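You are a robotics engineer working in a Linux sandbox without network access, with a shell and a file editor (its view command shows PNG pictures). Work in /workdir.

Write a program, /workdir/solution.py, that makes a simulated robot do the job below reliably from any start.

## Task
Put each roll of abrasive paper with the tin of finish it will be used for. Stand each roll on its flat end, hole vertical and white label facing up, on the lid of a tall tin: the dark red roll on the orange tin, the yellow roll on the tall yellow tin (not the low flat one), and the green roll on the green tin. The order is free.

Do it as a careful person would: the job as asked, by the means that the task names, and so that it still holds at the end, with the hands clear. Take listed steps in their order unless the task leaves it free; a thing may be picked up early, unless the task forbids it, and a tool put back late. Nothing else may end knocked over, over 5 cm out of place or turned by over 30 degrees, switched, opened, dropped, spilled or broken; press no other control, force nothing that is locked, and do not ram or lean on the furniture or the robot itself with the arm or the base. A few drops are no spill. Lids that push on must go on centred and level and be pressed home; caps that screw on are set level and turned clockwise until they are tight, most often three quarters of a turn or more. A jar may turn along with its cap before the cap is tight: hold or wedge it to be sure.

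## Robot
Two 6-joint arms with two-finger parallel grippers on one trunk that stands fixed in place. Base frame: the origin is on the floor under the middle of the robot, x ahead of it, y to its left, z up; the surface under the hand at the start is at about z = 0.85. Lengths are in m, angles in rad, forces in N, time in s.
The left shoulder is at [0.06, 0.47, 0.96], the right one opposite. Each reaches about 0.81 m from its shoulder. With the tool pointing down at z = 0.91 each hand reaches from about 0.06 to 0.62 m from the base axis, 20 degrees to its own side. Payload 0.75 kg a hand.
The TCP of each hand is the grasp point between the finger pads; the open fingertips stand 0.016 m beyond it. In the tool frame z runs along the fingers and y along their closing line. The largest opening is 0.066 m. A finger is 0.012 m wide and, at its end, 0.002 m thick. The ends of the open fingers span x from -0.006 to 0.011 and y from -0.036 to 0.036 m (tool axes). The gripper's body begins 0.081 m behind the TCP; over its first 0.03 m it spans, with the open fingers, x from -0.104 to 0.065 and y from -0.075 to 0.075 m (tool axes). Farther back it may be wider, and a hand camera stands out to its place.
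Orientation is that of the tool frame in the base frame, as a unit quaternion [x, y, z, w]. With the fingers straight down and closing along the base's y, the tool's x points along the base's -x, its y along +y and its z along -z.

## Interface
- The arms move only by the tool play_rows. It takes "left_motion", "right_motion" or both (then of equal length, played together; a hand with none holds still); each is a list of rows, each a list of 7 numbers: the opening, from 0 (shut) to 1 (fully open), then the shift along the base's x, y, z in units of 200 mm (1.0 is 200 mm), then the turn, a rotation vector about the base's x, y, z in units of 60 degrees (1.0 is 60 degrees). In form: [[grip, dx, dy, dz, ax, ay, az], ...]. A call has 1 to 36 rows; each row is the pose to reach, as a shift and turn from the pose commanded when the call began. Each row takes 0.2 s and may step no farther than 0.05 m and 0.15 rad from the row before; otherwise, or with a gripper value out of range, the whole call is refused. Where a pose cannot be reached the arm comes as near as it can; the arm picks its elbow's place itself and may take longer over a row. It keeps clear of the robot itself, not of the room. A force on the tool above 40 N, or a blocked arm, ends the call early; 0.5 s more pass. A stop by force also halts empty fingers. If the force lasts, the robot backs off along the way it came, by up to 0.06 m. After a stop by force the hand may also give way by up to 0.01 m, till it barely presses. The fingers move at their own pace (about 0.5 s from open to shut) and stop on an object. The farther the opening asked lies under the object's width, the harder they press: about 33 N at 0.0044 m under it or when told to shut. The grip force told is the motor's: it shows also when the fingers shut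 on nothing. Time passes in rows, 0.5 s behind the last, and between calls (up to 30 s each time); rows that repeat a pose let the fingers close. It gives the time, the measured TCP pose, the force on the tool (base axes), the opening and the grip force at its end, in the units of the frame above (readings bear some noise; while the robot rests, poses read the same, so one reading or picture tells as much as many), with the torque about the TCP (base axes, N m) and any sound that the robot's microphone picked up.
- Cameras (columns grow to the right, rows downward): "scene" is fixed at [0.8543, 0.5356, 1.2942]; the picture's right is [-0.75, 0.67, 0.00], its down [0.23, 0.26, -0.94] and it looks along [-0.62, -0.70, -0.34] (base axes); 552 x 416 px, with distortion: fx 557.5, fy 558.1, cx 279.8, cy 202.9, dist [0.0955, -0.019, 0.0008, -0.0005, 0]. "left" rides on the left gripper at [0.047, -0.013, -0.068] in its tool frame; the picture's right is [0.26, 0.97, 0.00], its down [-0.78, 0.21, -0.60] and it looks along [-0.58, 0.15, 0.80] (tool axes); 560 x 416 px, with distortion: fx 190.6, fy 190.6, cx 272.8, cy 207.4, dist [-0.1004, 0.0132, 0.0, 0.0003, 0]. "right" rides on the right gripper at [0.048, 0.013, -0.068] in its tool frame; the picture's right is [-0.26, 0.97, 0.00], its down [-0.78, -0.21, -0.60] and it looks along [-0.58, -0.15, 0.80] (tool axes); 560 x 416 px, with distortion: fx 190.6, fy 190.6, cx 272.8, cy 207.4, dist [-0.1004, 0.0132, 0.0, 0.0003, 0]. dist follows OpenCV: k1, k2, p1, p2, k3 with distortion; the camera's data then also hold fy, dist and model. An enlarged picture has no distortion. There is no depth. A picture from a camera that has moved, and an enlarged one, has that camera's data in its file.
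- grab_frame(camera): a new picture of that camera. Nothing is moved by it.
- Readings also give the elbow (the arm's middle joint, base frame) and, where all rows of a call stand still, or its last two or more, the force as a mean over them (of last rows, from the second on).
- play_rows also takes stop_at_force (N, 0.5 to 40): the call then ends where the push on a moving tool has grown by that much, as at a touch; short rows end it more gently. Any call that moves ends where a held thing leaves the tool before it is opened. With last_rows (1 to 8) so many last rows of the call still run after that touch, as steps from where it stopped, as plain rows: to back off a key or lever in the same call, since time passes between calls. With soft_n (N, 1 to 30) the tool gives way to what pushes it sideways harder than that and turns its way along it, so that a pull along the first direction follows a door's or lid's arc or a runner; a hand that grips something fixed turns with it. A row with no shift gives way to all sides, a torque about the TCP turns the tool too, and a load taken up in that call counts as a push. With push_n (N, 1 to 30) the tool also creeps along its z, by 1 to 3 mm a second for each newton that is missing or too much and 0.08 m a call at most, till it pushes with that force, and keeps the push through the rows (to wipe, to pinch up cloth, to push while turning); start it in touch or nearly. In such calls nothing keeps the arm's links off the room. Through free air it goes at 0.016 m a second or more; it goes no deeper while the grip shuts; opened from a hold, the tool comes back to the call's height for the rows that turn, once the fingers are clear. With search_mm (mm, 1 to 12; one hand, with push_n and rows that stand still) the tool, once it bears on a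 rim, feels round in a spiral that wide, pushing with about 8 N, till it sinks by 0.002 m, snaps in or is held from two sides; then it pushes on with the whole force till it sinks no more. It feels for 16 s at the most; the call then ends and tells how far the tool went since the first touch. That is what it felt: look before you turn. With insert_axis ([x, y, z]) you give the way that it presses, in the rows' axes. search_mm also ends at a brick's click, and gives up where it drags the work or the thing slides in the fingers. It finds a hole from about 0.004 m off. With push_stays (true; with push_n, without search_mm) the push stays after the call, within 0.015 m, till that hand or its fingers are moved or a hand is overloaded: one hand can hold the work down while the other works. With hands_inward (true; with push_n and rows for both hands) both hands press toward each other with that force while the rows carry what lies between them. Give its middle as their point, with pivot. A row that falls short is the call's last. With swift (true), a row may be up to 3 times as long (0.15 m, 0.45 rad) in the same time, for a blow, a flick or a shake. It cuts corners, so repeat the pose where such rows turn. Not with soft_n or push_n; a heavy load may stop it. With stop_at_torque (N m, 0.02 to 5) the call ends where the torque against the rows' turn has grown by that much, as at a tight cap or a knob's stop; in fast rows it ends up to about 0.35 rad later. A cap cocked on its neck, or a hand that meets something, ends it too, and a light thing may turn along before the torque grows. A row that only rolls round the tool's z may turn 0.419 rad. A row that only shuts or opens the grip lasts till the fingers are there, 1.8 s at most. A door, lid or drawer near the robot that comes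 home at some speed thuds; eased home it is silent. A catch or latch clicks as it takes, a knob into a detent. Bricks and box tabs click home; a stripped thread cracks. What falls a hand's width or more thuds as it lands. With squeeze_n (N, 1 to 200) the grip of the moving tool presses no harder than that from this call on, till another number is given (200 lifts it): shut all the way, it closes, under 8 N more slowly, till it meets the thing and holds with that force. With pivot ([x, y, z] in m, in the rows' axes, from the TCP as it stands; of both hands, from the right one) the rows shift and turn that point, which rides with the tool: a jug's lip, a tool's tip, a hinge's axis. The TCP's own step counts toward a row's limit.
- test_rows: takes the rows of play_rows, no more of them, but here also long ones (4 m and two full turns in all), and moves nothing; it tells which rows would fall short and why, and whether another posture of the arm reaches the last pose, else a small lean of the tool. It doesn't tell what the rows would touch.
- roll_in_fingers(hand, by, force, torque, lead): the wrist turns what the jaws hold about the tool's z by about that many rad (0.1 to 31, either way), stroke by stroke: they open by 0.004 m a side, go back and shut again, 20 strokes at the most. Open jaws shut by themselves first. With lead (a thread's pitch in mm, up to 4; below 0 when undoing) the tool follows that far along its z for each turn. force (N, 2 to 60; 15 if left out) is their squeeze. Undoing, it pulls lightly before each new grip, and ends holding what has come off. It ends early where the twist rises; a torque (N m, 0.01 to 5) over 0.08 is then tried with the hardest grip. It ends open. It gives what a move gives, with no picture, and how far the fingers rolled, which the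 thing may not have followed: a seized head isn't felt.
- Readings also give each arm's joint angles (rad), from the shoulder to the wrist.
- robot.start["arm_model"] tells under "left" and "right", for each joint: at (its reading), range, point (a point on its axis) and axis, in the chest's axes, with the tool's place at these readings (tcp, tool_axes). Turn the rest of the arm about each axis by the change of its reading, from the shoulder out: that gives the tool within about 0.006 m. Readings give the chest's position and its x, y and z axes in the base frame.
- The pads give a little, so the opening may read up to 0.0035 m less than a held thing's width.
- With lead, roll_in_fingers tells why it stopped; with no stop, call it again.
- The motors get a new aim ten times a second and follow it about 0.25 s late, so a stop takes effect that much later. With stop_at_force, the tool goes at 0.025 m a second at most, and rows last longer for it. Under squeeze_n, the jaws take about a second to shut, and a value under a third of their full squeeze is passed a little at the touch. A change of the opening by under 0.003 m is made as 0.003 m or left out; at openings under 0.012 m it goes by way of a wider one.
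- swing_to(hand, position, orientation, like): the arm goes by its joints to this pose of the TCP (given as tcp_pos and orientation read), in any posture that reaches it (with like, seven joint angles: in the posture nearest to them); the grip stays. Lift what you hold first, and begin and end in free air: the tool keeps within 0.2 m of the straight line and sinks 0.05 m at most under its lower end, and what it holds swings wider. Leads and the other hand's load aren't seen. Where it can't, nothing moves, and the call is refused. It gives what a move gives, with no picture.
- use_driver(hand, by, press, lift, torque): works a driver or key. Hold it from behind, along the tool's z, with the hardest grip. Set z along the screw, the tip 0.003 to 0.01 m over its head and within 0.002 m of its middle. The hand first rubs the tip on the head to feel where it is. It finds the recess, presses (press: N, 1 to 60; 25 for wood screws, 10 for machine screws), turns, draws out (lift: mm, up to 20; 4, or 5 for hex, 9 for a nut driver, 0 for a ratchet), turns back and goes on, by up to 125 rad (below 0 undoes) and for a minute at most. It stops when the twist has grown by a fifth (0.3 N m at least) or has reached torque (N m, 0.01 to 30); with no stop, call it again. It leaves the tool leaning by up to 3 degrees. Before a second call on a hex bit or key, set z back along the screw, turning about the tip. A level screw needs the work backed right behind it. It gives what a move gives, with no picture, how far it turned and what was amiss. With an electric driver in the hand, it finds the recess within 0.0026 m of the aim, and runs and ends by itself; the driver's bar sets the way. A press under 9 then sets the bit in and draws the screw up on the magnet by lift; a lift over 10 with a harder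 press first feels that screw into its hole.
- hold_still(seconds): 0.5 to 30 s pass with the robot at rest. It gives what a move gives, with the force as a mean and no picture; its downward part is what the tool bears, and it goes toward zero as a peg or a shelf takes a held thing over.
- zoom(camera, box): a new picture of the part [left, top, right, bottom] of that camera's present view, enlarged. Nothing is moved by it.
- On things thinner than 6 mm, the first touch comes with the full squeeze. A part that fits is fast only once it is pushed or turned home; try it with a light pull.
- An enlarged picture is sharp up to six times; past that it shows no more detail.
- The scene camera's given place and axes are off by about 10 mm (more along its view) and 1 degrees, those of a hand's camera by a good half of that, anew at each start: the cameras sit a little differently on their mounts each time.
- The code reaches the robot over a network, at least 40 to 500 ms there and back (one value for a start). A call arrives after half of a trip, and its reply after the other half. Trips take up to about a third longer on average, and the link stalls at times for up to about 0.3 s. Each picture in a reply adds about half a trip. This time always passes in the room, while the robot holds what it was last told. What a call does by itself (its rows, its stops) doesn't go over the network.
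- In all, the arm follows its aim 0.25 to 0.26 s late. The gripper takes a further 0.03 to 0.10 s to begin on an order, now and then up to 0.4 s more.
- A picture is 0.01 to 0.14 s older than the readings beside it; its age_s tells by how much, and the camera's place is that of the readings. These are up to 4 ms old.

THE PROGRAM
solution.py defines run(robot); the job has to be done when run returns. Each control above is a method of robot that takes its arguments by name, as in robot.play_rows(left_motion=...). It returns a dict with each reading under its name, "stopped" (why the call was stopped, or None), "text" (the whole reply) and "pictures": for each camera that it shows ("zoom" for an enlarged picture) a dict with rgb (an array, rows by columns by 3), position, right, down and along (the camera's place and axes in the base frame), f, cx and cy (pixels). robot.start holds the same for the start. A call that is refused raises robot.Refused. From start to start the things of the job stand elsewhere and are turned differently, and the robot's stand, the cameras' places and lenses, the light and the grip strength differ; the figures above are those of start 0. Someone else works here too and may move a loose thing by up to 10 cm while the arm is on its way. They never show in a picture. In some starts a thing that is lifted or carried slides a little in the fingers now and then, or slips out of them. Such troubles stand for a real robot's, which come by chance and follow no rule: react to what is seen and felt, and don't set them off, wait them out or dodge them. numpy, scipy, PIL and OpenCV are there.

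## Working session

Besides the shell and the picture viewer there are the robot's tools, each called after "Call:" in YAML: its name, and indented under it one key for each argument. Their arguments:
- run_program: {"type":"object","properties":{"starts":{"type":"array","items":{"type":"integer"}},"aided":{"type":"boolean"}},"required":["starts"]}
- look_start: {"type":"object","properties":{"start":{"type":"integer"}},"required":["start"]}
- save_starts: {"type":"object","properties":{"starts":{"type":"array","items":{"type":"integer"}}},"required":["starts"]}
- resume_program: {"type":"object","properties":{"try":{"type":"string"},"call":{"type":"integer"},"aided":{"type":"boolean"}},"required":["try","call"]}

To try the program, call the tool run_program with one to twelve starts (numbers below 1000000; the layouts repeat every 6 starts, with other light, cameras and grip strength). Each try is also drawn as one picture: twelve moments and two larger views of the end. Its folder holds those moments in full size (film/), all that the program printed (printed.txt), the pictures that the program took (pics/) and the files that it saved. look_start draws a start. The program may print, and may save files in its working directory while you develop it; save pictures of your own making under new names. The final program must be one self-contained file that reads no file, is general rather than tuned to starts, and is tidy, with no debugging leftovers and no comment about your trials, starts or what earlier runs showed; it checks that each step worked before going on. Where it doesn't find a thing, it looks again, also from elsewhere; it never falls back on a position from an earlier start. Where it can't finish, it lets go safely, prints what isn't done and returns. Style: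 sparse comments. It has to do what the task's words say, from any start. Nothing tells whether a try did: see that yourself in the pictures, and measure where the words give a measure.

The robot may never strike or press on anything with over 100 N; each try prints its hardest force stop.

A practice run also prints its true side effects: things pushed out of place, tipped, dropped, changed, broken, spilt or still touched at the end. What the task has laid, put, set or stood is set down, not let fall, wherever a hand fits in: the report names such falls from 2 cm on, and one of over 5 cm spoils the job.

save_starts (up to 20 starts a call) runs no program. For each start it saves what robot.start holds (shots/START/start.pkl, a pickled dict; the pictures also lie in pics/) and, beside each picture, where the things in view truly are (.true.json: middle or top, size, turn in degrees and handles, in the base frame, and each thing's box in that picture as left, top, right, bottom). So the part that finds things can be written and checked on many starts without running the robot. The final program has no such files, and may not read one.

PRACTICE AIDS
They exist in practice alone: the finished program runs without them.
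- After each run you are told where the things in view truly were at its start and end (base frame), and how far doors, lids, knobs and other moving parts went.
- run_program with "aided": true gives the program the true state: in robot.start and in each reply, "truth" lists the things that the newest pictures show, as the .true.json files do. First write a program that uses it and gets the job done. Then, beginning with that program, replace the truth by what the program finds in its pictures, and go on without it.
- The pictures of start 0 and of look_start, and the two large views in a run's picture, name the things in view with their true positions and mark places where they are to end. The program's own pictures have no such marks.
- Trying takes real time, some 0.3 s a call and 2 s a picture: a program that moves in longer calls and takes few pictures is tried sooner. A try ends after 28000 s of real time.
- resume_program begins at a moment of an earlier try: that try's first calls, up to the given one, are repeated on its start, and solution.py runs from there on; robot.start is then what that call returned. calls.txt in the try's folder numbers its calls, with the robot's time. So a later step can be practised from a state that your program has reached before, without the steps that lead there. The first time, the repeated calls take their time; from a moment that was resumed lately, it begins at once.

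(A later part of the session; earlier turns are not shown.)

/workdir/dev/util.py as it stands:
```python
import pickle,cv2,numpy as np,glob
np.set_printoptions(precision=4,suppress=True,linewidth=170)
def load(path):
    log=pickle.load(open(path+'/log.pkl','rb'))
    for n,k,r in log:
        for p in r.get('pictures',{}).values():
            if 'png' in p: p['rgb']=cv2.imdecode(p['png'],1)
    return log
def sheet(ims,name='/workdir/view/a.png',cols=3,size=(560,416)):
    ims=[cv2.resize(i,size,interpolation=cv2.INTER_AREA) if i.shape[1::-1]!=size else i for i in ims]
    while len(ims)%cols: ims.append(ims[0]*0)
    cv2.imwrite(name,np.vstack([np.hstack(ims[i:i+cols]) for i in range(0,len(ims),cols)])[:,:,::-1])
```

```bash
cd /workdir && sed -n 300,600p dev/job.py; cat dev/summ.py dev/show.py
```

```text
        tilts = np.arange(14) * 0.055
        axes = turn(-tilts[:, None] * perpendiculars(up, goal - hand.kin.shoulder)[1]) @ up
        T = np.concatenate([poses_holding(load, tilted_centre(goal, up, axis), axis) for axis in axes])
        below = [key for key in TINS if key in self.things and np.linalg.norm(flat(self.things[key].centre - goal)) < 0.05]
        q, cost = self.rate(hand, T, [backed(T, 0.06), shifted(T, 0.015 * UP)], 0.04, skip=[load.key, *below])
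        return T, q, cost + np.repeat(4 * tilts + 8 * np.maximum(tilts - 0.45, 0), 72)

    def plan(self, roll, goal):
        """Best hand, hold, grasp pose and stand-off posture for bringing a roll to its goal."""
        options, reach = [], {}
        for hand in self.hands:
            reach[hand] = np.inf
            for load, extra in wall_grips(roll.colour):
                T, q, pick = self.grasps(hand, load, roll)
                _, q_place, place = self.placings(hand, load, goal)
                reach[hand] = min(reach[hand], place.min())
                onward = (place + 0.12 * np.abs(q[:, None] - q_place).max(-1)).min(-1)
                options.append((hand, load, T, q, pick + extra + onward))
                options.append((hand, load, T, q, pick + extra + 6, self.other(hand)))
            for load, extra in other_grips(roll.colour):
                T, q, pick = self.grasps(hand, load, roll)
                options.append((hand, load, T, q, pick + extra + 8, self.other(hand)))
                options.append((hand, load, T, q, pick + extra + 14, hand))
        costs = [cost + sum(reach[h] for h in finisher) + 0.05 * np.abs(q - hand.resting).max(-1) for hand, _, _, q, cost, *finisher in options]
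        best = int(np.argmin([cost.min() for cost in costs]))
        if not np.isfinite(costs[best].min()):
            return None
        hand, load, T, q, _, *finisher = options[best]
        i = costs[best].argmin()
        note("plan", roll.colour, hand.name, "cost", costs[best][i].round(2), "load", load.centre.round(3), load.axis.round(2), q[i].round(2), [h.name for h in finisher], round(hand.camera_score, 2))
        return hand, load, T[i], q[i]

    def grasp(self, hand, load, T, roll):
        """Steers the fingers from the stand-off onto the roll by the hand's own camera, and shuts them."""
        for within, distance in ((0.04, 0.035), (0.008, 0.012), (0.006, 0.0)):
            view = hand.look()
            seen = search_near(view, roll, within, 0.2).facing(roll.axis)
            label = label_side(view, seen)
            note("  pick look", round(seen.score, 2), seen.centre.round(4), seen.axis.round(3), "label", None if label is None else np.sign(label @ roll.axis))
            if (seen.score < (0.5 if within > 0.01 else 0.3) or np.linalg.norm(seen.centre - roll.centre) > 1.2 * within
                    or angle_between(seen.axis, roll.axis) > 0.3 or (label is not None and label @ roll.axis < 0)):
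                self.things.pop(roll.key, None)
                raise Trouble("the roll isn't as it was seen")
            if seen.score > 0.5:
                roll = seen
            T = nearest_holding(load, roll.centre, roll.axis, T)
            hand.engaged = True
            hand.glide(backed(T, distance), tolerance=0.004 if distance > 0.02 else 0.002)
            note("  at", (1000 * (hand.pose[:3, 3] - T[:3, 3]) @ T[:3, :3]).round(1))
        hand.set_opening(0.0)
        self.things.pop(roll.key, None)
        note("  width", hand.width)
        if not 0.018 < hand.width < 0.041:
            raise Trouble("the fingers missed the roll")
        hand.load = load

    def measure_load(self, hand):
        """Finds how the roll now sits in the fingers."""
        if hand.width < 0.012:
            raise Trouble("the roll has slipped out")
        view = hand.look()
        expected = hand.load.moved(view.tool)
        roll = search_near(view, expected, 0.008, 0.2)
        if roll.score < 0.7:
            roll = max(roll, search_near(view, expected, 0.02, 0.5), key=lambda t: t.score)
        note("  in hand", round(roll.score, 2), "width", hand.width, "moved", (1000 * (roll.centre - expected.centre) @ view.tool[:3, :3]).round(1), np.degrees(angle_between(roll.facing(expected.axis).axis, expected.axis)).round(1))
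        if roll.score > 0.4:
            hand.load = roll.facing(expected.axis).moved(np.linalg.inv(view.tool))

    def pick(self, hand, load, T, q):
        self.rest(self.other(hand))
        hand.grip = ENTRY_WIDTH / OPENING if abs(load.axis[1]) < 0.5 else 1.0
        self.travel(hand, q)
        self.grasp(hand, load, T, self.things[load.key])
        hand.lift(0.06)
        self.measure_load(hand)

    def hand_over(self, giver):
        """Passes the roll to the other hand, which takes it by the labelled end."""
        taker, options = self.other(giver), []
        self.rest(taker)
        for centre in np.array([[x, y * giver.side, 1.1] for x in (0.32, 0.42) for y in (0.0, -0.08)]):
            for axis in unit(np.array([[x, taker.side, z] for x in (-0.5, 0, 0.5) for z in (0, 0.5, 1.0)])):
                T = poses_holding(giver.load, centre, axis, 24)
                q, cost = self.rate(giver, T, [T, backed(T, 0.07)], 0.06, partner=[taker.q])
                cost += 0.2 * np.abs(q - giver.q).max(-1)
                for i in np.argsort(cost)[:2]:
                    for load, extra in wall_grips(giver.load.colour)[2:6] if np.isfinite(cost[i]) else []:
                        T_take, q_take, take = self.grasps(taker, load, giver.load.moved(T[i]), partner=[q[i]], margin=0)
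                        take += 0.1 * np.abs(q_take - taker.q).max(-1)
                        options.append((cost[i] + take.min() + extra, q[i], load, T_take[take.argmin()], q_take[take.argmin()]))
        cost, q, load, T_take, q_take = min(options, key=lambda option: option[0], default=[np.inf] * 5)
        if not np.isfinite(cost):
            raise Trouble("no way to pass the roll from hand to hand")
        note("hand over", round(cost, 2), q.round(2), q_take.round(2), T_take[:3, 3].round(3))
        self.travel(giver, q)
        self.measure_load(giver)
        taker.grip = ENTRY_WIDTH / OPENING
        self.travel(taker, q_take)
        self.grasp(taker, load, T_take, giver.load.moved(giver.pose))
        giver.release(ENTRY_WIDTH if abs(giver.load.axis[1]) < 0.5 else OPENING)
        taker.engaged = False
        self.rest(giver)
        self.measure_load(taker)
        return taker

    def bare_spot(self, hand):
        """A free place on the bench where this hand can set its roll down and the other can take it."""
        view = self.go_look([self.other(hand)], np.array([0.36, 0.0, TABLE_Z]), 1.1, 0.3)
        self.observe(view)
        spots = np.array([[x, y, TABLE_Z] for x in np.arange(0.31, 0.45, 0.02) for y in np.arange(-0.26, 0.27, 0.02)])
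        patches = apply(np.linalg.inv(view.level), spots[:, None] + np.concatenate(
            [spin(2, np.arange(16) * np.pi / 8)[:, :, 0] * r for r in (0.015, 0.035, 0.055)]))
        colours, free = view.sample(view.chroma, patches), view.sample(view.free, patches) > 0.99
        bare = free & (likeness(colours, np.median(colours[free], 0), 1.5) > 0.3)
        room = np.min([cylinder_distance(spots + 0.04 * UP, *solid) for solid in self.solids()], 0) - ROLL_R
        cost = 10 * (1 - bare.mean(-1)) + 60 * np.maximum(0.05 - room, 0) + 4 * np.maximum(spots[:, 1] * hand.side, 0)
        for i in np.argsort(cost)[:40]:
            roll = Thing(*hand.load.key, spots[i] + ROLL_H / 2 * UP, UP)
            if (room[i] > 0.012 and self.placings(hand, hand.load, roll.centre)[2].min() < 2.5
                    and min(self.grasps(self.other(hand), load, roll)[2].min() for load, _ in wall_grips(roll.colour)) < 2.5):
                return roll.centre
        raise Trouble("no free place on the bench")

    def sight(self, hand, view, tin_key, spot):
        """Goal and true up in the holding hand's axes, and the roll's height over it, from the other hand's picture."""
        held = hand.load.moved(hand.pose)
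        seen = self.observe(view)
        roll = search_near(view, held, 0.045, 0.15).facing(held.axis).moved(view.level)
        note("  held", round(roll.score, 2), (1000 * (roll.centre - held.centre)).round(1), roll.axis.round(3), held.axis.round(3))
        if roll.score < 0.45 or angle_between(roll.axis, held.axis) > 0.3 or (tin_key and tin_key not in seen):
            return None
        miss = (on_lid(seen[tin_key]) if tin_key else spot) - roll.centre
        R = align(roll.axis, held.axis)
        return held.centre + R @ miss, R @ UP, ROLL_H / 2 - miss[2] - rest_height(roll.axis)

    def best_placing(self, hand, goal, up=UP, planned=None):
        T, q, cost = self.placings(hand, hand.load, goal, up)
        if planned is None:
            cost += 0.12 * np.abs(q - hand.q).max(-1)
        else:
            cost += 3 * np.linalg.norm(rotvec(T[:, :3, :3] @ planned[:3, :3].T), axis=-1) ** 2
        if not np.isfinite(cost.min()):
            raise Trouble("the place for the roll is out of reach")
        return T[cost.argmin()], q[cost.argmin()]

    def set_down(self, hand, tin_key=None, spot=None):
        """Lowers the held roll onto a tin's lid or a spot on the bench, guided by the other hand's camera."""
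        eye, eyes, view, lowered_from = self.other(hand), [], None, np.inf
        goal = on_lid(self.things[tin_key]) if tin_key else spot
        self.rest(eye)
        T, q = self.best_placing(hand, goal)
        self.travel(hand, q)
        for _ in range(10):
            self.measure_load(hand)
            if view is None:
                view = self.go_look([eye], goal - 0.01 * UP, 0.6, 0.26, partner=[hand.kin.inverse(T)[0]], avoid=eyes)
                eyes.append(view.eye)
            else:
                view = eye.look()
            sighted = self.sight(hand, view, tin_key, spot)
            if sighted is None and len(eyes) < 3:
                view = None
                continue
            if sighted is None:
                self.things.pop(tin_key, None)
                raise Trouble("the roll and its place could not be seen together")
            goal, up, height = sighted
            held = hand.load.moved(hand.pose)
            if np.linalg.norm(flat(goal - hand.load.moved(T).centre)) > 0.06:
                raise Trouble("the tin isn't where it was seen")
            if height > 0.022:
                T = self.best_placing(hand, goal, up, T)[0]
            else:
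                T = shifted(hand.pose, tilted_centre(goal, up, held.axis) - held.centre)
            miss = np.linalg.norm(np.cross(T[:3, 3] - hand.pose[:3, 3], up))
            note("  place", "height", round(1000 * height, 1), "miss", round(1000 * miss, 1), "tilt", np.degrees(angle_between(hand.load.moved(T).axis, up)).round(1), hand.q.round(2))
            touching = lowered_from < np.inf and (height < 0.001 or lowered_from - 0.003 < height < 0.01)
            if touching and miss < 0.008:
                self.things[held.key] = Thing(*held.key, on_lid(self.things[tin_key]) if tin_key else spot, UP)
                hand.release(0.052)
                return
            hand.engaged = True
            lowered_from = height if height < 0.022 and miss < 0.006 else np.inf
            if lowered_from < np.inf:
                hand.glide(shifted(T, -0.004 * up), pace=0.006, corrections=0)
            else:
                hand.glide(shifted(T, 0.012 * up))
        raise Trouble("the roll could not be brought onto its place")

    def deliver(self, hand):
        """Brings a held roll onto its tin, by way of the other hand or the bench where it has to."""
        colour = hand.load.colour
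        if hand.load.axis[2] > -0.5:
            hand = self.hand_over(hand)
        goal = on_lid(self.things["tin", colour])
        fresh = min(self.placings(h, load, goal)[2].min() for load, _ in wall_grips(colour) for h in self.hands)
        cost = self.placings(hand, hand.load, goal)[2].min()
        note("deliver", round(cost, 2), round(fresh, 2))
        if cost > max(fresh + 1.0, 3.2) + 2 * self.regrips[colour]:
            self.regrips[colour] += 1
            self.set_down(hand, spot=self.bare_spot(hand))
            self.rest(hand)
        else:
            self.set_down(hand, ("tin", colour))
            self.rest(hand)
            self.check(colour)

    def check(self, colour):
        """Looks whether the roll stands on the middle of its lid, label up."""
        roll_key, tin_key = ("roll", colour), ("tin", colour)
        self.done.discard(colour)
        self.things[roll_key].labelled = False
        for _ in range(2):
            seen, eye = self.inspect(roll_key, [tin_key])
            if roll_key in seen and tin_key in seen:
                roll = seen[roll_key]
                self.remember(roll)
                # A tin's distance is the least certain part of its fit, so it may slide along the line of sight.
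                ray, miss = unit(seen[tin_key].centre - eye), roll.centre - on_lid(seen[tin_key])
                slide = miss[2] / ray[2]
                note("result", colour, (1000 * (miss - slide * ray)).round(1), round(1000 * slide), roll.axis.round(2), roll.labelled)
                if np.linalg.norm(miss - slide * ray) < 0.02 and abs(slide) < 0.035 and roll.axis[2] > 0.98:
                    self.done.add(colour)
                    return
        raise Trouble("it does not stand as it should")

    def bring(self, colour):
        roll_key, tin_key = ("roll", colour), ("tin", colour)
        holder = next((hand for hand in self.hands if hand.load), None)
        self.survey([tin_key] if holder else [roll_key, tin_key])
        if tin_key not in self.things or not (holder or roll_key in self.things):
            raise Trouble(NOT_FOUND)
        if holder is None:
            if not self.things[roll_key].labelled or self.things[roll_key].doubt > -0.05:
                self.inspect(roll_key)
            roll, goal = self.things[roll_key], on_lid(self.things[tin_key])
            plan = self.plan(roll, goal)
            if plan is None and np.linalg.norm(roll.centre - goal) < 0.04:
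                return self.check(colour)
            if plan is None:
                del self.things[roll_key], self.things[tin_key]
                raise Trouble(TOO_FAR)
            holder = plan[0]
            self.pick(*plan)
        self.deliver(holder)

    def recover(self):
        """Gets the hands clear after a mishap; a roll that is still held stays in the hand."""
        for hand in self.hands:
            if hand.load or hand.engaged:
                hand.read(self.robot.hold_still(seconds=0.5))
                if hand.load is None or hand.width < 0.012 or (hand.engaged and self.other(hand).load):
                    hand.release(ENTRY_WIDTH)
                elif hand.engaged:
                    hand.lift(0.04)

    def attempt(self, action, *arguments):
        try:
            action(*arguments)
        except (Trouble, self.robot.Refused) as trouble:
            note("TROUBLE", action.__name__, arguments, trouble)
            return str(trouble)
        return None

    def put_aside(self, hand):
        if hand.load.axis[2] > -0.5:
            hand = self.hand_over(hand)
        self.set_down(hand, spot=self.bare_spot(hand))

    def work_on(self, colour):
        """Tries to bring one roll onto its tin; a roll that can't get there is put back on the bench."""
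        for _ in range(6):
            self.reasons[colour] = self.attempt(self.bring, colour)
            if self.reasons[colour]:
                self.attempt(self.recover)
            if colour in self.done or (self.reasons[colour] in GIVE_WAY and not any(hand.load for hand in self.hands)):
                break
        for hand in self.hands * 2:
            if hand.load and self.attempt(self.put_aside, hand):
                self.attempt(self.recover)

    def run(self):
        self.attempt(self.survey, list(CHROMA))
        for _ in range(3):
            for colour in COLOURS:
                if colour not in self.done and not any(hand.load for hand in self.hands):
                    self.work_on(colour)
            for colour in sorted(self.done):
                self.reasons[colour] = self.attempt(self.check, colour)
            if len(self.done) == len(COLOURS):
                break
        for hand in self.hands + self.hands[:1]:
            self.attempt(self.rest, hand)
        for colour in COLOURS:
            if colour not in self.done:
                print(f"Not done: the {colour} roll on its tin ({self.reasons.get(colour) or 'too many tries'}).")


def run(robot):
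    Job(robot).run()
import sys,glob,re
for d in sorted(glob.glob('/workdir/runs/'+sys.argv[1])):
    L=open(d+'/out.txt').read().splitlines()
    print('==',d.split('/')[-1],L[-1].split()[0],'plans',sum('] plan' in l for l in L),'place looks',sum('  place ' in l for l in L))
    for l in L:
        show='TROUBLE' in l or 'hand over' in l or 'Error' in l or 'NOTE' in l
        m=re.search(r'in hand ([\d.]+) .*moved \[(.*)\] ([\d.]+)',l)
        if m: show=float(m[1])<.55 or float(m[3])>8 or max(abs(float(x)) for x in m[2].split())>5.5
        m=re.search(r'(pick look|held) ([\d.]+)',l)
        if m: show=float(m[2])<.55 or 'label -1' in l
        m=re.search(r'tilt ([\d.]+)',l)
        if m and float(m[1])>27 and 'height -' in l: show=True
        m=re.search(r'result \w+ \[(.*?)\] .* (\w+)$',l)
        if m: show=max(abs(float(x)) for x in m[1].split())>10 or m[2]!='True'
        if show: print('  ',re.sub(r'\s+',' ',l)[:200])
import sys,os;sys.path.insert(0,'/workdir/dev')
from util import *
if os.path.exists('/workdir/view/a.png'): os.remove('/workdir/view/a.png')
log=load(glob.glob('/workdir/runs/'+sys.argv[1])[0])
want=[int(a) for a in sys.argv[2:]]
ims=[]
for i,(n,k,r) in enumerate(log):
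    for c,p in r.get('pictures',{}).items():
        if (i in want) or (not want and i):
            im=p['rgb'].copy();cv2.putText(im,f'{i} {c}',(5,18),0,.6,(255,0,255),2);ims.append(im)
sheet(ims[:12],cols=3 if len(ims)>4 else 2)
```

Call:
run_program:
  starts: [18,19,20,21,22,23]

```text
start 18: the program ran to its end; ended at 186 s after 99 calls; force stops 0; side effects: none; picture: runs/011_start18/film.png
truly, at the start (base frame, m): abrasive roll middle [0.35, -0.245, 0.901], turned -90.0 degrees; varnish tin middle [0.502, -0.19, 0.909], turned -56.0 degrees; abrasive roll middle [0.344, 0.134, 0.899], turned -89.0 degrees; shellac tin middle [0.542, 0.175, 0.909], turned 67.0 degrees; abrasive roll middle [0.35, -0.095, 0.901], turned -90.0 degrees; hard wax oil tin middle [0.538, -0.011, 0.909], turned -168.0 degrees; battery pack middle [0.35, -0.17, 0.885], turned -90.0 degrees; tape measure middle [0.4, 0.13, 0.883], turned -90.0 degrees; ash board middle [0.38, 0.45, 0.86], turned 0.0 degrees; middle bench drawer middle [0.429, -0.075, 0.695], slid to 0.0 (shut 0.0, open 0.36); right dowel middle [0.57, 0.36, 0.898], slid to 0.0 (shut 0.0, open 0.014); oak rail middle [0.52, -0.4, 0.865], turned -97.0 degrees
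truly, at the end (base frame, m): abrasive roll middle [0.501, -0.188, 0.986], turned -1.0 degrees; varnish tin middle [0.502, -0.19, 0.909], turned -56.0 degrees; abrasive roll middle [0.54, 0.18, 0.986], turned 28.0 degrees; shellac tin middle [0.542, 0.175, 0.909], turned 67.0 degrees; abrasive roll middle [0.539, -0.011, 0.986], turned -176.0 degrees; hard wax oil tin middle [0.538, -0.011, 0.909], turned -168.0 degrees; ash board middle [0.38, 0.45, 0.86], turned 0.0 degrees; battery pack middle [0.35, -0.17, 0.885], turned -90.0 degrees; oak rail middle [0.52, -0.4, 0.865], turned -97.0 degrees; right dowel middle [0.57, 0.36, 0.898], slid to 0.0 (shut 0.0, open 0.014); walnut board middle [0.33, -0.57, 0.861], turned -90.0 degrees; tape measure middle [0.4, 0.13, 0.883], turned -90.0 degrees; left dowel middle [0.57, 0.5, 0.898], slid to 0.0 (shut 0.0, open 0.014); dowelled rail middle [0.57, 0.43, 0.87], turned -90.0 degrees; glue brush middle [0.62, -0.38, 0.857], turned -90.0 degrees; wood shaving middle [0.49, -0.6, 0.852], turned -128.0 degrees
truly, parts that move: middle bench drawer slides from 0 (shut) to 360 (open) mm: 0 at the start, 0 to 0 on the way, 0 at the end; right dowel slides from 0 (shut) to 14 (open) mm: 0 at the start, 0 to 0 on the way, 0 at the end; left dowel slides from 0 (shut) to 14 (open) mm: 0 at the start, 0 to 0 on the way, 0 at the end
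cpu 16

start 19: the program ran to its end; ended at 206 s after 105 calls; force stops 0; side effects: none; picture: runs/011_start19/film.png
truly, at the start (base frame, m): abrasive roll middle [0.4, -0.145, 0.901], turned -90.0 degrees; varnish tin middle [0.557, -0.126, 0.909], turned -86.0 degrees; abrasive roll middle [0.394, 0.234, 0.899], turned -89.0 degrees; shellac tin middle [0.553, 0.286, 0.909], turned -172.0 degrees; abrasive roll middle [0.4, 0.005, 0.901], turned -90.0 degrees; hard wax oil tin middle [0.579, 0.075, 0.909], turned 32.0 degrees; battery pack middle [0.4, -0.07, 0.885], turned -90.0 degrees; tape measure middle [0.45, 0.23, 0.883], turned -90.0 degrees; oak rail middle [0.57, -0.3, 0.865], turned -97.0 degrees; middle bench drawer middle [0.479, 0.025, 0.695], slid to 0.0 (shut 0.0, open 0.36); ash board middle [0.43, 0.55, 0.86], turned 0.0 degrees
truly, at the end (base frame, m): abrasive roll middle [0.558, -0.124, 0.986], turned -15.0 degrees; varnish tin middle [0.557, -0.126, 0.909], turned -85.0 degrees; abrasive roll middle [0.551, 0.286, 0.986], turned 24.0 degrees; shellac tin middle [0.553, 0.286, 0.909], turned -172.0 degrees; abrasive roll middle [0.578, 0.074, 0.986], turned -161.0 degrees; hard wax oil tin middle [0.579, 0.075, 0.909], turned 32.0 degrees; walnut board middle [0.38, -0.47, 0.861], turned -90.0 degrees; tape measure middle [0.45, 0.23, 0.883], turned -90.0 degrees; ash board middle [0.43, 0.55, 0.86], turned 0.0 degrees; oak rail middle [0.57, -0.3, 0.865], turned -97.0 degrees; right dowel middle [0.62, 0.46, 0.898], slid to 0.0 (shut 0.0, open 0.014); battery pack middle [0.4, -0.07, 0.885], turned -90.0 degrees; dowelled rail middle [0.62, 0.53, 0.87], turned -90.0 degrees; ash offcut middle [0.315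, 0.69, 0.862], turned -60.0 degrees
truly, parts that move: middle bench drawer slides from 0 (shut) to 360 (open) mm: 0 at the start, 0 to 0 on the way, 0 at the end; right dowel slides from 0 (shut) to 14 (open) mm: 0 at the start, 0 to 0 on the way, 0 at the end; left dowel slides from 0 (shut) to 14 (open) mm: 0 at the start, 0 to 0 on the way, 0 at the end
cpu 16

start 20: the program ran to its end; ended at 225 s after 149 calls; force stops 0; side effects: none; picture: runs/011_start20/film.png
truly, at the start (base frame, m): abrasive roll middle [0.35, -0.245, 0.901], turned -90.0 degrees; varnish tin middle [0.583, -0.201, 0.909], turned 4.0 degrees; abrasive roll middle [0.344, 0.134, 0.899], turned -89.0 degrees; shellac tin middle [0.533, 0.162, 0.909], turned -70.0 degrees; abrasive roll middle [0.35, -0.095, 0.901], turned -90.0 degrees; hard wax oil tin middle [0.502, -0.012, 0.909], turned -171.0 degrees; battery pack middle [0.35, -0.17, 0.885], turned -90.0 degrees; tape measure middle [0.4, 0.13, 0.883], turned -90.0 degrees; oak rail middle [0.52, -0.4, 0.865], turned -97.0 degrees; middle bench drawer middle [0.429, -0.075, 0.695], slid to 0.0 (shut 0.0, open 0.36); ash board middle [0.38, 0.45, 0.86], turned 0.0 degrees; glue brush middle [0.62, -0.38, 0.857], turned -90.0 degrees; right dowel middle [0.57, 0.36, 0.898], slid to 0.0 (shut 0.0, open 0.014)
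truly, at the end (base frame, m): abrasive roll middle [0.583, -0.201, 0.986], turned 11.0 degrees; varnish tin middle [0.583, -0.201, 0.909], turned 4.0 degrees; abrasive roll middle [0.533, 0.161, 0.986], turned 24.0 degrees; shellac tin middle [0.533, 0.162, 0.909], turned -70.0 degrees; abrasive roll middle [0.504, -0.021, 0.986], turned -157.0 degrees; hard wax oil tin middle [0.502, -0.012, 0.909], turned -171.0 degrees; ash board middle [0.38, 0.45, 0.86], turned 0.0 degrees; battery pack middle [0.35, -0.17, 0.885], turned -90.0 degrees; oak rail middle [0.52, -0.4, 0.865], turned -97.0 degrees; right dowel middle [0.57, 0.36, 0.898], slid to 0.0 (shut 0.0, open 0.014); walnut board middle [0.33, -0.57, 0.861], turned -90.0 degrees; tape measure middle [0.4, 0.13, 0.883], turned -90.0 degrees; left dowel middle [0.57, 0.5, 0.898], slid to 0.0 (shut 0.0, open 0.014); dowelled rail middle [0.57, 0.43, 0.87], turned -90.0 degrees; glue brush middle [0.62, -0.38, 0.857], turned -90.0 degrees; wood shaving middle [0.49, -0.6, 0.852], turned -128.0 degrees
truly, parts that move: middle bench drawer slides from 0 (shut) to 360 (open) mm: 0 at the start, 0 to 0 on the way, 0 at the end; right dowel slides from 0 (shut) to 14 (open) mm: 0 at the start, 0 to 0 on the way, 0 at the end; left dowel slides from 0 (shut) to 14 (open) mm: 0 at the start, 0 to 0 on the way, 0 at the end
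cpu 21

start 21: the program ran to its end; ended at 169 s after 104 calls; force stops 0; side effects: none; picture: runs/011_start21/film.png
truly, at the start (base frame, m): abrasive roll middle [0.4, -0.195, 0.901], turned -90.0 degrees; varnish tin middle [0.599, -0.148, 0.909], turned -126.0 degrees; abrasive roll middle [0.394, 0.184, 0.899], turned -89.0 degrees; shellac tin middle [0.546, 0.261, 0.909], turned -102.0 degrees; abrasive roll middle [0.4, -0.045, 0.901], turned -90.0 degrees; hard wax oil tin middle [0.628, 0.025, 0.909], turned -179.0 degrees; battery pack middle [0.4, -0.12, 0.885], turned -90.0 degrees; tape measure middle [0.45, 0.18, 0.883], turned -90.0 degrees; ash board middle [0.43, 0.5, 0.86], turned 0.0 degrees; right dowel middle [0.62, 0.41, 0.898], slid to 0.0 (shut 0.0, open 0.014); oak rail middle [0.57, -0.35, 0.865], turned -97.0 degrees
truly, at the end (base frame, m): abrasive roll middle [0.597, -0.149, 0.986], turned -25.0 degrees; varnish tin middle [0.599, -0.148, 0.909], turned -126.0 degrees; abrasive roll middle [0.552, 0.265, 0.986], turned 20.0 degrees; shellac tin middle [0.546, 0.261, 0.909], turned -102.0 degrees; abrasive roll middle [0.633, 0.026, 0.986], turned -161.0 degrees; hard wax oil tin middle [0.628, 0.025, 0.909], turned -179.0 degrees; ash board middle [0.43, 0.5, 0.86], turned 0.0 degrees; walnut board middle [0.38, -0.52, 0.861], turned -90.0 degrees; tape measure middle [0.45, 0.18, 0.883], turned -90.0 degrees; battery pack middle [0.4, -0.12, 0.885], turned -90.0 degrees; oak rail middle [0.57, -0.35, 0.865], turned -97.0 degrees; right dowel middle [0.62, 0.41, 0.898], slid to 0.0 (shut 0.0, open 0.014); ash offcut middle [0.315, 0.64, 0.862], turned -60.0 degrees; dowelled rail middle [0.62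, 0.48, 0.87], turned -90.0 degrees; walnut offcut middle [0.38, 0.67, 0.862], turned -90.0 degrees; left dowel middle [0.62, 0.55, 0.898], slid to 0.0 (shut 0.0, open 0.014)
truly, parts that move: right dowel slides from 0 (shut) to 14 (open) mm: 0 at the start, 0 to 0 on the way, 0 at the end; left dowel slides from 0 (shut) to 14 (open) mm: 0 at the start, 0 to 0 on the way, 0 at the end
cpu 15

start 22: the program ran to its end; ended at 177 s after 108 calls; force stops 0; side effects: none; picture: runs/011_start22/film.png
truly, at the start (base frame, m): abrasive roll middle [0.35, -0.245, 0.901], turned -90.0 degrees; varnish tin middle [0.496, -0.206, 0.909], turned 120.0 degrees; abrasive roll middle [0.344, 0.134, 0.899], turned -89.0 degrees; shellac tin middle [0.523, 0.168, 0.909], turned -144.0 degrees; abrasive roll middle [0.35, -0.095, 0.901], turned -90.0 degrees; hard wax oil tin middle [0.49, -0.031, 0.909], turned -60.0 degrees; battery pack middle [0.35, -0.17, 0.885], turned -90.0 degrees; tape measure middle [0.4, 0.13, 0.883], turned -90.0 degrees; oak rail middle [0.52, -0.4, 0.865], turned -97.0 degrees
truly, at the end (base frame, m): abrasive roll middle [0.498, -0.207, 0.986], turned 4.0 degrees; varnish tin middle [0.496, -0.206, 0.909], turned 120.0 degrees; abrasive roll middle [0.522, 0.172, 0.986], turned 23.0 degrees; shellac tin middle [0.523, 0.168, 0.909], turned -144.0 degrees; abrasive roll middle [0.488, -0.031, 0.986], turned -109.0 degrees; hard wax oil tin middle [0.49, -0.031, 0.909], turned -60.0 degrees; ash board middle [0.38, 0.45, 0.86], turned 0.0 degrees; battery pack middle [0.35, -0.17, 0.885], turned -90.0 degrees; oak rail middle [0.52, -0.4, 0.865], turned -97.0 degrees; right dowel middle [0.57, 0.36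, 0.898], slid to 0.0 (shut 0.0, open 0.014); walnut board middle [0.33, -0.57, 0.861], turned -90.0 degrees; tape measure middle [0.4, 0.13, 0.883], turned -90.0 degrees; left dowel middle [0.57, 0.5, 0.898], slid to 0.0 (shut 0.0, open 0.014); dowelled rail middle [0.57, 0.43, 0.87], turned -90.0 degrees; glue brush middle [0.62, -0.38, 0.857], turned -90.0 degrees; wood shaving middle [0.49, -0.6, 0.852], turned -128.0 degrees
truly, parts that move: middle bench drawer slides from 0 (shut) to 360 (open) mm: 0 at the start, 0 to 0 on the way, 0 at the end; right dowel slides from 0 (shut) to 14 (open) mm: 0 at the start, 0 to 0 on the way, 0 at the end; left dowel slides from 0 (shut) to 14 (open) mm: 0 at the start, 0 to 0 on the way, 0 at the end
cpu 16

start 23: the program ran to its end; ended at 178 s after 116 calls; force stops 0; side effects: none; picture: runs/011_start23/film.png
truly, at the start (base frame, m): abrasive roll middle [0.4, -0.245, 0.901], turned -90.0 degrees; varnish tin middle [0.551, -0.212, 0.909], turned -99.0 degrees; abrasive roll middle [0.394, 0.134, 0.899], turned -89.0 degrees; shellac tin middle [0.563, 0.204, 0.909], turned 152.0 degrees; abrasive roll middle [0.4, -0.095, 0.901], turned -90.0 degrees; hard wax oil tin middle [0.538, -0.031, 0.909], turned -120.0 degrees; battery pack middle [0.4, -0.17, 0.885], turned -90.0 degrees; tape measure middle [0.45, 0.13, 0.883], turned -90.0 degrees; oak rail middle [0.57, -0.4, 0.865], turned -97.0 degrees; ash board middle [0.43, 0.45, 0.86], turned 0.0 degrees; middle bench drawer middle [0.479, -0.075, 0.695], slid to 0.0 (shut 0.0, open 0.36)
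truly, at the end (base frame, m): abrasive roll middle [0.55, -0.212, 0.986], turned -1.0 degrees; varnish tin middle [0.551, -0.212, 0.909], turned -99.0 degrees; abrasive roll middle [0.562, 0.204, 0.986], turned 24.0 degrees; shellac tin middle [0.563, 0.204, 0.909], turned 152.0 degrees; abrasive roll middle [0.534, -0.038, 0.986], turned -172.0 degrees; hard wax oil tin middle [0.538, -0.031, 0.909], turned -120.0 degrees; ash board middle [0.43, 0.45, 0.86], turned 0.0 degrees; battery pack middle [0.4, -0.17, 0.885], turned -90.0 degrees; walnut board middle [0.38, -0.57, 0.861], turned -90.0 degrees; oak rail middle [0.57, -0.4, 0.865], turned -97.0 degrees; tape measure middle [0.45, 0.13, 0.883], turned -90.0 degrees; right dowel middle [0.62, 0.36, 0.898], slid to 0.0 (shut 0.0, open 0.014); left dowel middle [0.62, 0.5, 0.898], slid to 0.0 (shut 0.0, open 0.014); dowelled rail middle [0.62, 0.43, 0.87], turned -90.0 degrees
truly, parts that move: middle bench drawer slides from 0 (shut) to 360 (open) mm: 0 at the start, 0 to 0 on the way, 0 at the end; right dowel slides from 0 (shut) to 14 (open) mm: 0 at the start, 0 to 0 on the way, 0 at the end; left dowel slides from 0 (shut) to 14 (open) mm: 0 at the start, 0 to 0 on the way, 0 at the end
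cpu 20
```

```bash
cd /workdir && python3 dev/summ.py '011*'; cat runs/011_start20/printed.txt | head
```

```text
== 011_start18 [97] plans 3 place looks 9
== 011_start19 [103] plans 3 place looks 9
   [19] in hand 0.93 width 0.0248 moved [ 2.2 -0.1 4.2] 8.8
== 011_start20 [147] plans 3 place looks 18
   [90] TROUBLE bring ('red',) the roll could not be brought onto its place
== 011_start21 [102] plans 3 place looks 10
== 011_start22 [106] plans 3 place looks 11
== 011_start23 [114] plans 3 place looks 13
   [51] in hand 0.92 width 0.0246 moved [ 3.3 -0.3 1.5] 11.1
   [80] held 0.49 [26.9 4.3 -9.1] [0.108 0.168 0.98 ] [-0.005 0.051 0.999]
   [91] held 0.48 [ -5.3 -19.2 18.1] [-0.082 -0.113 0.99 ] [-0.115 -0.12 0.986]
cpu 21
```

View /workdir/runs/011_start20/film.png

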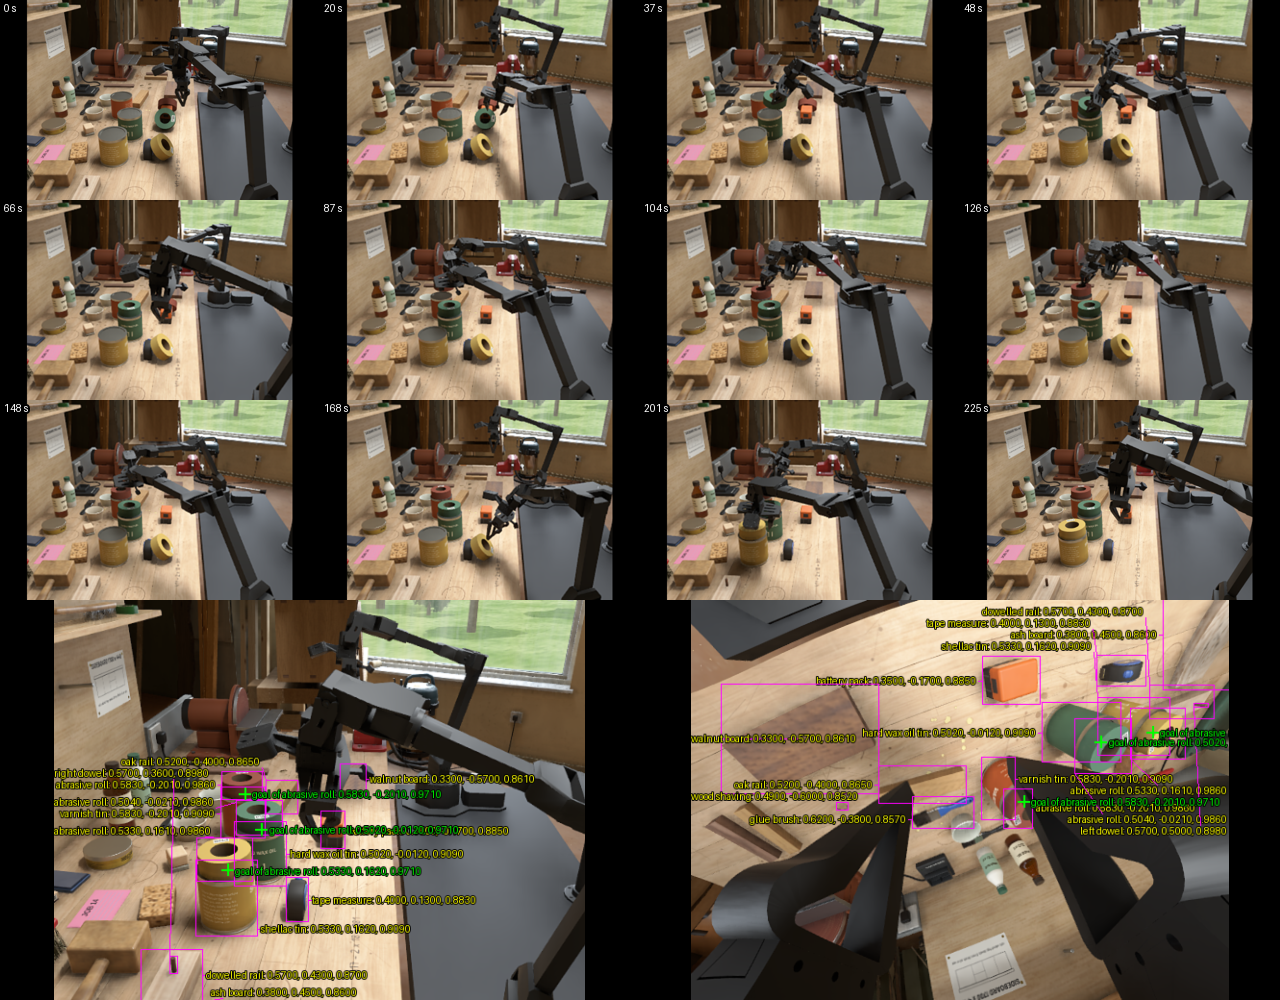

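```bash
cd /workdir && grep -v "find" runs/011_start20/out.txt | sed 's/  */ /g' | cut -c1-170 | sed -n 1,80p
```

```text
[8] plan green left cost 1.05 load [-0.008 0.036 0.019] [ 0.52 0. -0.85] [ 1.12 0.47 1.25 0. 1. -0.69] [] 0.98
[11] pick look 0.92 [ 0.3535 -0.0905 0.8987] [-0.019 0.785 0.619] label 1.0
[12] at [ 2.4 -1.3 -34. ]
[13] pick look 0.77 [ 0.3527 -0.0914 0.8992] [-0.02 0.792 0.61 ] label 1.0
[15] at [ -0.3 0. -12.7]
[16] pick look 0.89 [ 0.3524 -0.0917 0.8996] [-0.02 0.795 0.606] label 1.0
[18] at [-0.1 0.1 0.4]
[19] width 0.0255
[21] in hand 0.79 width 0.025 moved [4.6 1.2 3.3] 7.8
[21] deliver 0.88 0.25
[23] in hand 0.74 width 0.025 moved [-0.3 1. 1.3] 1.6
[25] held 0.81 [-1.4 1.2 1.1] [-0.169 0.175 0.97 ] [-0.148 0.181 0.972]
[25] place height 44.5 miss 31.8 tilt 15.8 [ 0.92 0.5 0.99 -0.35 1.18 -2.15]
[29] in hand 0.74 width 0.025 moved [-0.1 0.3 0.4] 0.4
[30] held 0.85 [-1.9 0.8 0.9] [-0.188 0.203 0.961] [-0.169 0.217 0.961]
[30] place height 12.8 miss 0.3 tilt 16.1 [ 0.89 0.6 0.93 -0.35 1.11 -2.12]
[32] in hand 0.74 width 0.025 moved [ 0. -0.1 -0.3] 0.2
[33] held 0.81 [-1.2 0.6 1. ] [-0.192 0.207 0.959] [-0.171 0.224 0.959]
[33] place height -0.4 miss 1.0 tilt 16.4 [ 0.89 0.59 0.99 -0.36 1.05 -2.09]
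[39] result green [ 1.3 -9.3 0. ] 0 [ 0. -0.01 1. ] True
[39] plan red right cost 0.35 load [-0.006 -0.036 0.018] [ 0.42 0. -0.91] [ 0.26 -0.05 1.98 0.58 1.32 -1.09] [] 0.96
[41] pick look 0.92 [ 0.3499 -0.2456 0.8985] [ 0.009 -0.786 0.618] label 1.0
[42] at [ 0.6 -1.3 -35.4]
[43] pick look 0.89 [ 0.35 -0.2454 0.899 ] [ 0.003 -0.789 0.614] label 1.0
[44] at [ 0.3 -0.5 -13. ]
[45] pick look 0.91 [ 0.3501 -0.2453 0.8993] [ 0.005 -0.796 0.605] label 1.0
[46] at [ 0.8 -1. -0.3]
[47] width 0.0255
[49] in hand 0.94 width 0.0255 moved [ 1.4 -1.2 0.4] 0.3
[49] deliver 0.0 0.0
[51] in hand 0.96 width 0.0253 moved [0.7 0. 1.4] 2.2
[53] held 0.85 [ 2.8 -2. -7.3] [-0.026 0.015 1. ] [-0.024 0.02 1. ]
[54] in hand 0.95 width 0.0253 moved [ 0. -0. 0.1] 0.1
[56] held 0.84 [ 7.6 0.2 -4.1] [-0.048 0.024 0.999] [-0.026 0.02 0.999]
[56] place height 44.7 miss 26.4 tilt 0.0 [ 0.6 0.5 0.93 -0.35 1.46 -2.19]
[60] in hand 0.95 width 0.025 moved [0.2 0.1 0.3] 1.1
[61] held 0.83 [ 6.3 3.4 -1.9] [-0.01 -0.004 1. ] [0.005 0.009 1. ]
[61] place height 12.9 miss 1.1 tilt 0.6 [ 0.52 0.55 0.96 -0.26 1.36 -2.35]
[63] in hand 0.94 width 0.025 moved [-0. -0.1 -0. ] 0.3
[64] held 0.73 [1.7 5.7 0.9] [-0.005 -0.016 1. ] [0.005 0.004 1. ]
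[64] place height 1.1 miss 6.8 tilt 1.0 [ 0.52 0.53 1.03 -0.26 1.3 -2.33]
[67] in hand 0.94 width 0.025 moved [0.1 0.1 0.1] 0.3
[68] held 0.82 [ 5.9 2.4 -2. ] [-0.002 -0.001 1. ] [0.005 0.007 1. ]
[68] place height 9.2 miss 5.5 tilt 0.1 [ 0.51 0.55 0.97 -0.26 1.35 -2.36]
[70] in hand 0.94 width 0.025 moved [ 0. -0.1 -0.1] 0.2
[71] held 0.66 [-4.3 9.2 5.2] [ 0.014 -0.013 1. ] [0.001 0.009 1. ]
[71] place height 5.4 miss 11.1 tilt 1.1 [ 0.52 0.53 1.03 -0.26 1.31 -2.34]
[75] in hand 0.93 width 0.025 moved [-0.1 -0.2 0.2] 0.7
[76] held 0.81 [ 6.1 2. -1.9] [-0.008 0.005 1. ] [ 0.002 -0.004 1. ]
[76] place height 3.5 miss 13.3 tilt 0.5 [ 0.5 0.56 0.97 -0.25 1.33 -2.37]
[79] in hand 0.95 width 0.025 moved [0.1 0.2 0.1] 0.9
[80] held 0.81 [ 6.3 3.7 -1.7] [-0.014 0.003 1. ] [-0. 0.013 1. ]
[80] place height 11.3 miss 2.9 tilt 0.8 [ 0.52 0.53 0.99 -0.26 1.35 -2.35]
[82] in hand 0.94 width 0.025 moved [-0.3 0. -0.4] 1.5
[83] held 0.73 [-3.1 8.5 4.5] [ 0.022 -0.021 1. ] [0.016 0.009 1. ]
[83] place height 2.6 miss 10.2 tilt 1.7 [ 0.52 0.54 1.02 -0.27 1.31 -2.34]
[86] in hand 0.95 width 0.025 moved [-0.1 -0.1 0.1] 0.5
[87] held 0.83 [ 5.9 1.9 -0.9] [0.007 0.008 1. ] [ 0.019 -0. 1. ]
[87] place height 7.7 miss 11.3 tilt 0.6 [ 0.5 0.56 0.95 -0.26 1.35 -2.37]
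[90] TROUBLE bring ('red',) the roll could not be brought onto its place
[92] deliver 0.0 0.0
[95] in hand 0.93 width 0.025 moved [0.4 0. 0.4] 1.7
[97] held 0.82 [ 2.1 -1.5 2.4] [-0.023 0.022 0.999] [-0.012 0.025 1. ]
[97] place height 50.9 miss 21.8 tilt 0.0 [ 0.55 0.49 0.93 -0.27 1.44 -2.37]
[101] in hand 0.94 width 0.025 moved [0.1 0. 0.1] 0.3
[102] held 0.7 [ 3.3 -1. 2. ] [-0.003 -0.007 1. ] [0.013 0.002 1. ]
[102] place height 8.2 miss 0.6 tilt 0.5 [ 0.5 0.54 0.99 -0.22 1.34 -2.4 ]
[104] in hand 0.94 width 0.025 moved [-0.3 0.1 -0. ] 1.0
[105] held 0.59 [ 3.1 -0.9 1.6] [ 0.001 -0.006 1. ] [0.014 0.008 1. ]
[105] place height 0.9 miss 0.7 tilt 0.4 [ 0.51 0.53 1.03 -0.23 1.29 -2.39]
[111] result red [0.8 0.3 0. ] -6 [ 0. -0. 1.] True
[111] plan yellow left cost 0.17 load [-0.004 -0.036 0.016] [ 0.3 0. -0.96] [ 1.14 0.01 1.94 -0.63 1.07 1.06] [] 0.98
[114] pick look 0.92 [0.35 0.1384 0.9 ] [-0.773 0.065 0.631] label 1.0
[115] at [ 0.5 1. -35.9]
[116] pick look 0.86 [0.3493 0.1375 0.8998] [-0.781 0.085 0.619] label 1.0
[119] at [ 0.3 0.2 -11.6]
[120] pick look 0.89 [0.3491 0.1369 0.8993] [-0.765 0.09 0.637] label 1.0
[121] at [ 0. -0. -0.7]
[122] width 0.0253
[124] in hand 0.95 width 0.0253 moved [ 1.4 -0.8 0.6] 0.5
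```

```bash
cd /workdir && python3 dev/show.py '011_start20' 53 56 68 71 76 83; sed -n '/^\[53\]/,/^\[56\]/p' runs/011_start20/out.txt | cut -c1-150; cat dev/devlib.py dev/util.py
```

```text
[53]   find ('tin', 'green') 0.19 [ 0.631 -0.053  0.93 ] [-0.  0.  1.]
[53]   find ('tin', 'red') 0.38 [ 0.583 -0.199  0.902] [ 0.01 -0.    1.  ]
[53]   find ('tin', 'yellow') 0.0 [0. 0. 0.] [0. 0. 1.]
[53]   held 0.85 [ 2.8 -2.  -7.3] [-0.026  0.015  1.   ] [-0.024  0.02   1.   ]
[54]   in hand 0.95 width 0.0253 moved [ 0.  -0.   0.1] 0.1
[56]   find ('tin', 'green') 0.76 [ 0.502 -0.006  0.908] [ 0.   -0.01  1.  ]
import sys
sys.path.insert(0,'/workdir/dev')
from util import *
def note(*a): print(*a)
for _f in ('kin','vis','hand','job'): exec(open(f'/workdir/dev/{_f}.py').read())
def draw(im,view,t,col=(0,255,255),sc=1):
    p,n,v=outline(t.kind,t.centre,t.axis,view.eye,96)
    for u in view.project(p[v]): cv2.circle(im,(int((u[0]+.5)*sc*16-8),int((u[1]+.5)*sc*16-8)),10,col,-1,cv2.LINE_AA,4)
    u=view.project(t.centre)*sc;cv2.putText(im,f'{t.score:.2f}',(int(u[0])-12,int(u[1])+4),0,.4,(255,255,255))
TINS={'varnish tin':'red','shellac tin':'yellow','hard wax oil tin':'green'}
def layout(s):
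    import json
    out={};rolls={}
    for c in('scene','left','right'):
      for k in (0,6,12):
        for t in json.load(open(f'/workdir/shots/{s%6+k}/pics/000_{c}.true.json'))['things']:
            if t['name'] in TINS: out['tin',TINS[t['name']]]=Thing('tin',TINS[t['name']],np.array(t['centre']),UP)
            if t['name']=='abrasive roll': rolls[t['centre'][1]]=t
    for col,y,n in zip(('red','green','yellow'),sorted(rolls),([0,-.7986,.6018],[0,.7986,.6018],[-.7547,0,.656])):
        out['roll',col]=Thing('roll',col,np.array(rolls[y]['centre']),unit(np.array(n)))
    return out
import types
def views(run):
    """yields (index, hand, view) replaying the hands' readings"""
    log=load(glob.glob('/workdir/runs/'+run)[0]);rb=types.SimpleNamespace(start=log[0][2]);H={n:Hand(rb,n) for n in('left','right')}
    for i,(n,k,r) in enumerate(log):
        if i and 'left_width' in r:
            for h in H.values(): h.read(r)
        if n=='grab_frame' and k['camera'] in H:
            h=H[k['camera']];v=h.view(r['pictures'][k['camera']]);v.raw=r['pictures'][k['camera']]['rgb'];v.truth=r.get('truth');yield i,h,v
def crop(v,things,size=150,sc=3):
    im=cv2.resize(v.raw,None,fx=sc,fy=sc,interpolation=cv2.INTER_CUBIC)
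    for t in things: draw(im,v,t,sc=sc)
    u=np.mean([v.project(t.centre) for t in things],0)
    return cv2.getRectSubPix(im,(size*sc,size*sc),tuple(map(float,u*sc)))
import pickle,cv2,numpy as np,glob
np.set_printoptions(precision=4,suppress=True,linewidth=170)
def load(path):
    log=pickle.load(open(path+'/log.pkl','rb'))
    for n,k,r in log:
        for p in r.get('pictures',{}).values():
            if 'png' in p: p['rgb']=cv2.imdecode(p['png'],1)
    return log
def sheet(ims,name='/workdir/view/a.png',cols=3,size=(560,416)):
    ims=[cv2.resize(i,size,interpolation=cv2.INTER_AREA) if i.shape[1::-1]!=size else i for i in ims]
    while len(ims)%cols: ims.append(ims[0]*0)
    cv2.imwrite(name,np.vstack([np.hstack(ims[i:i+cols]) for i in range(0,len(ims),cols)])[:,:,::-1])
```

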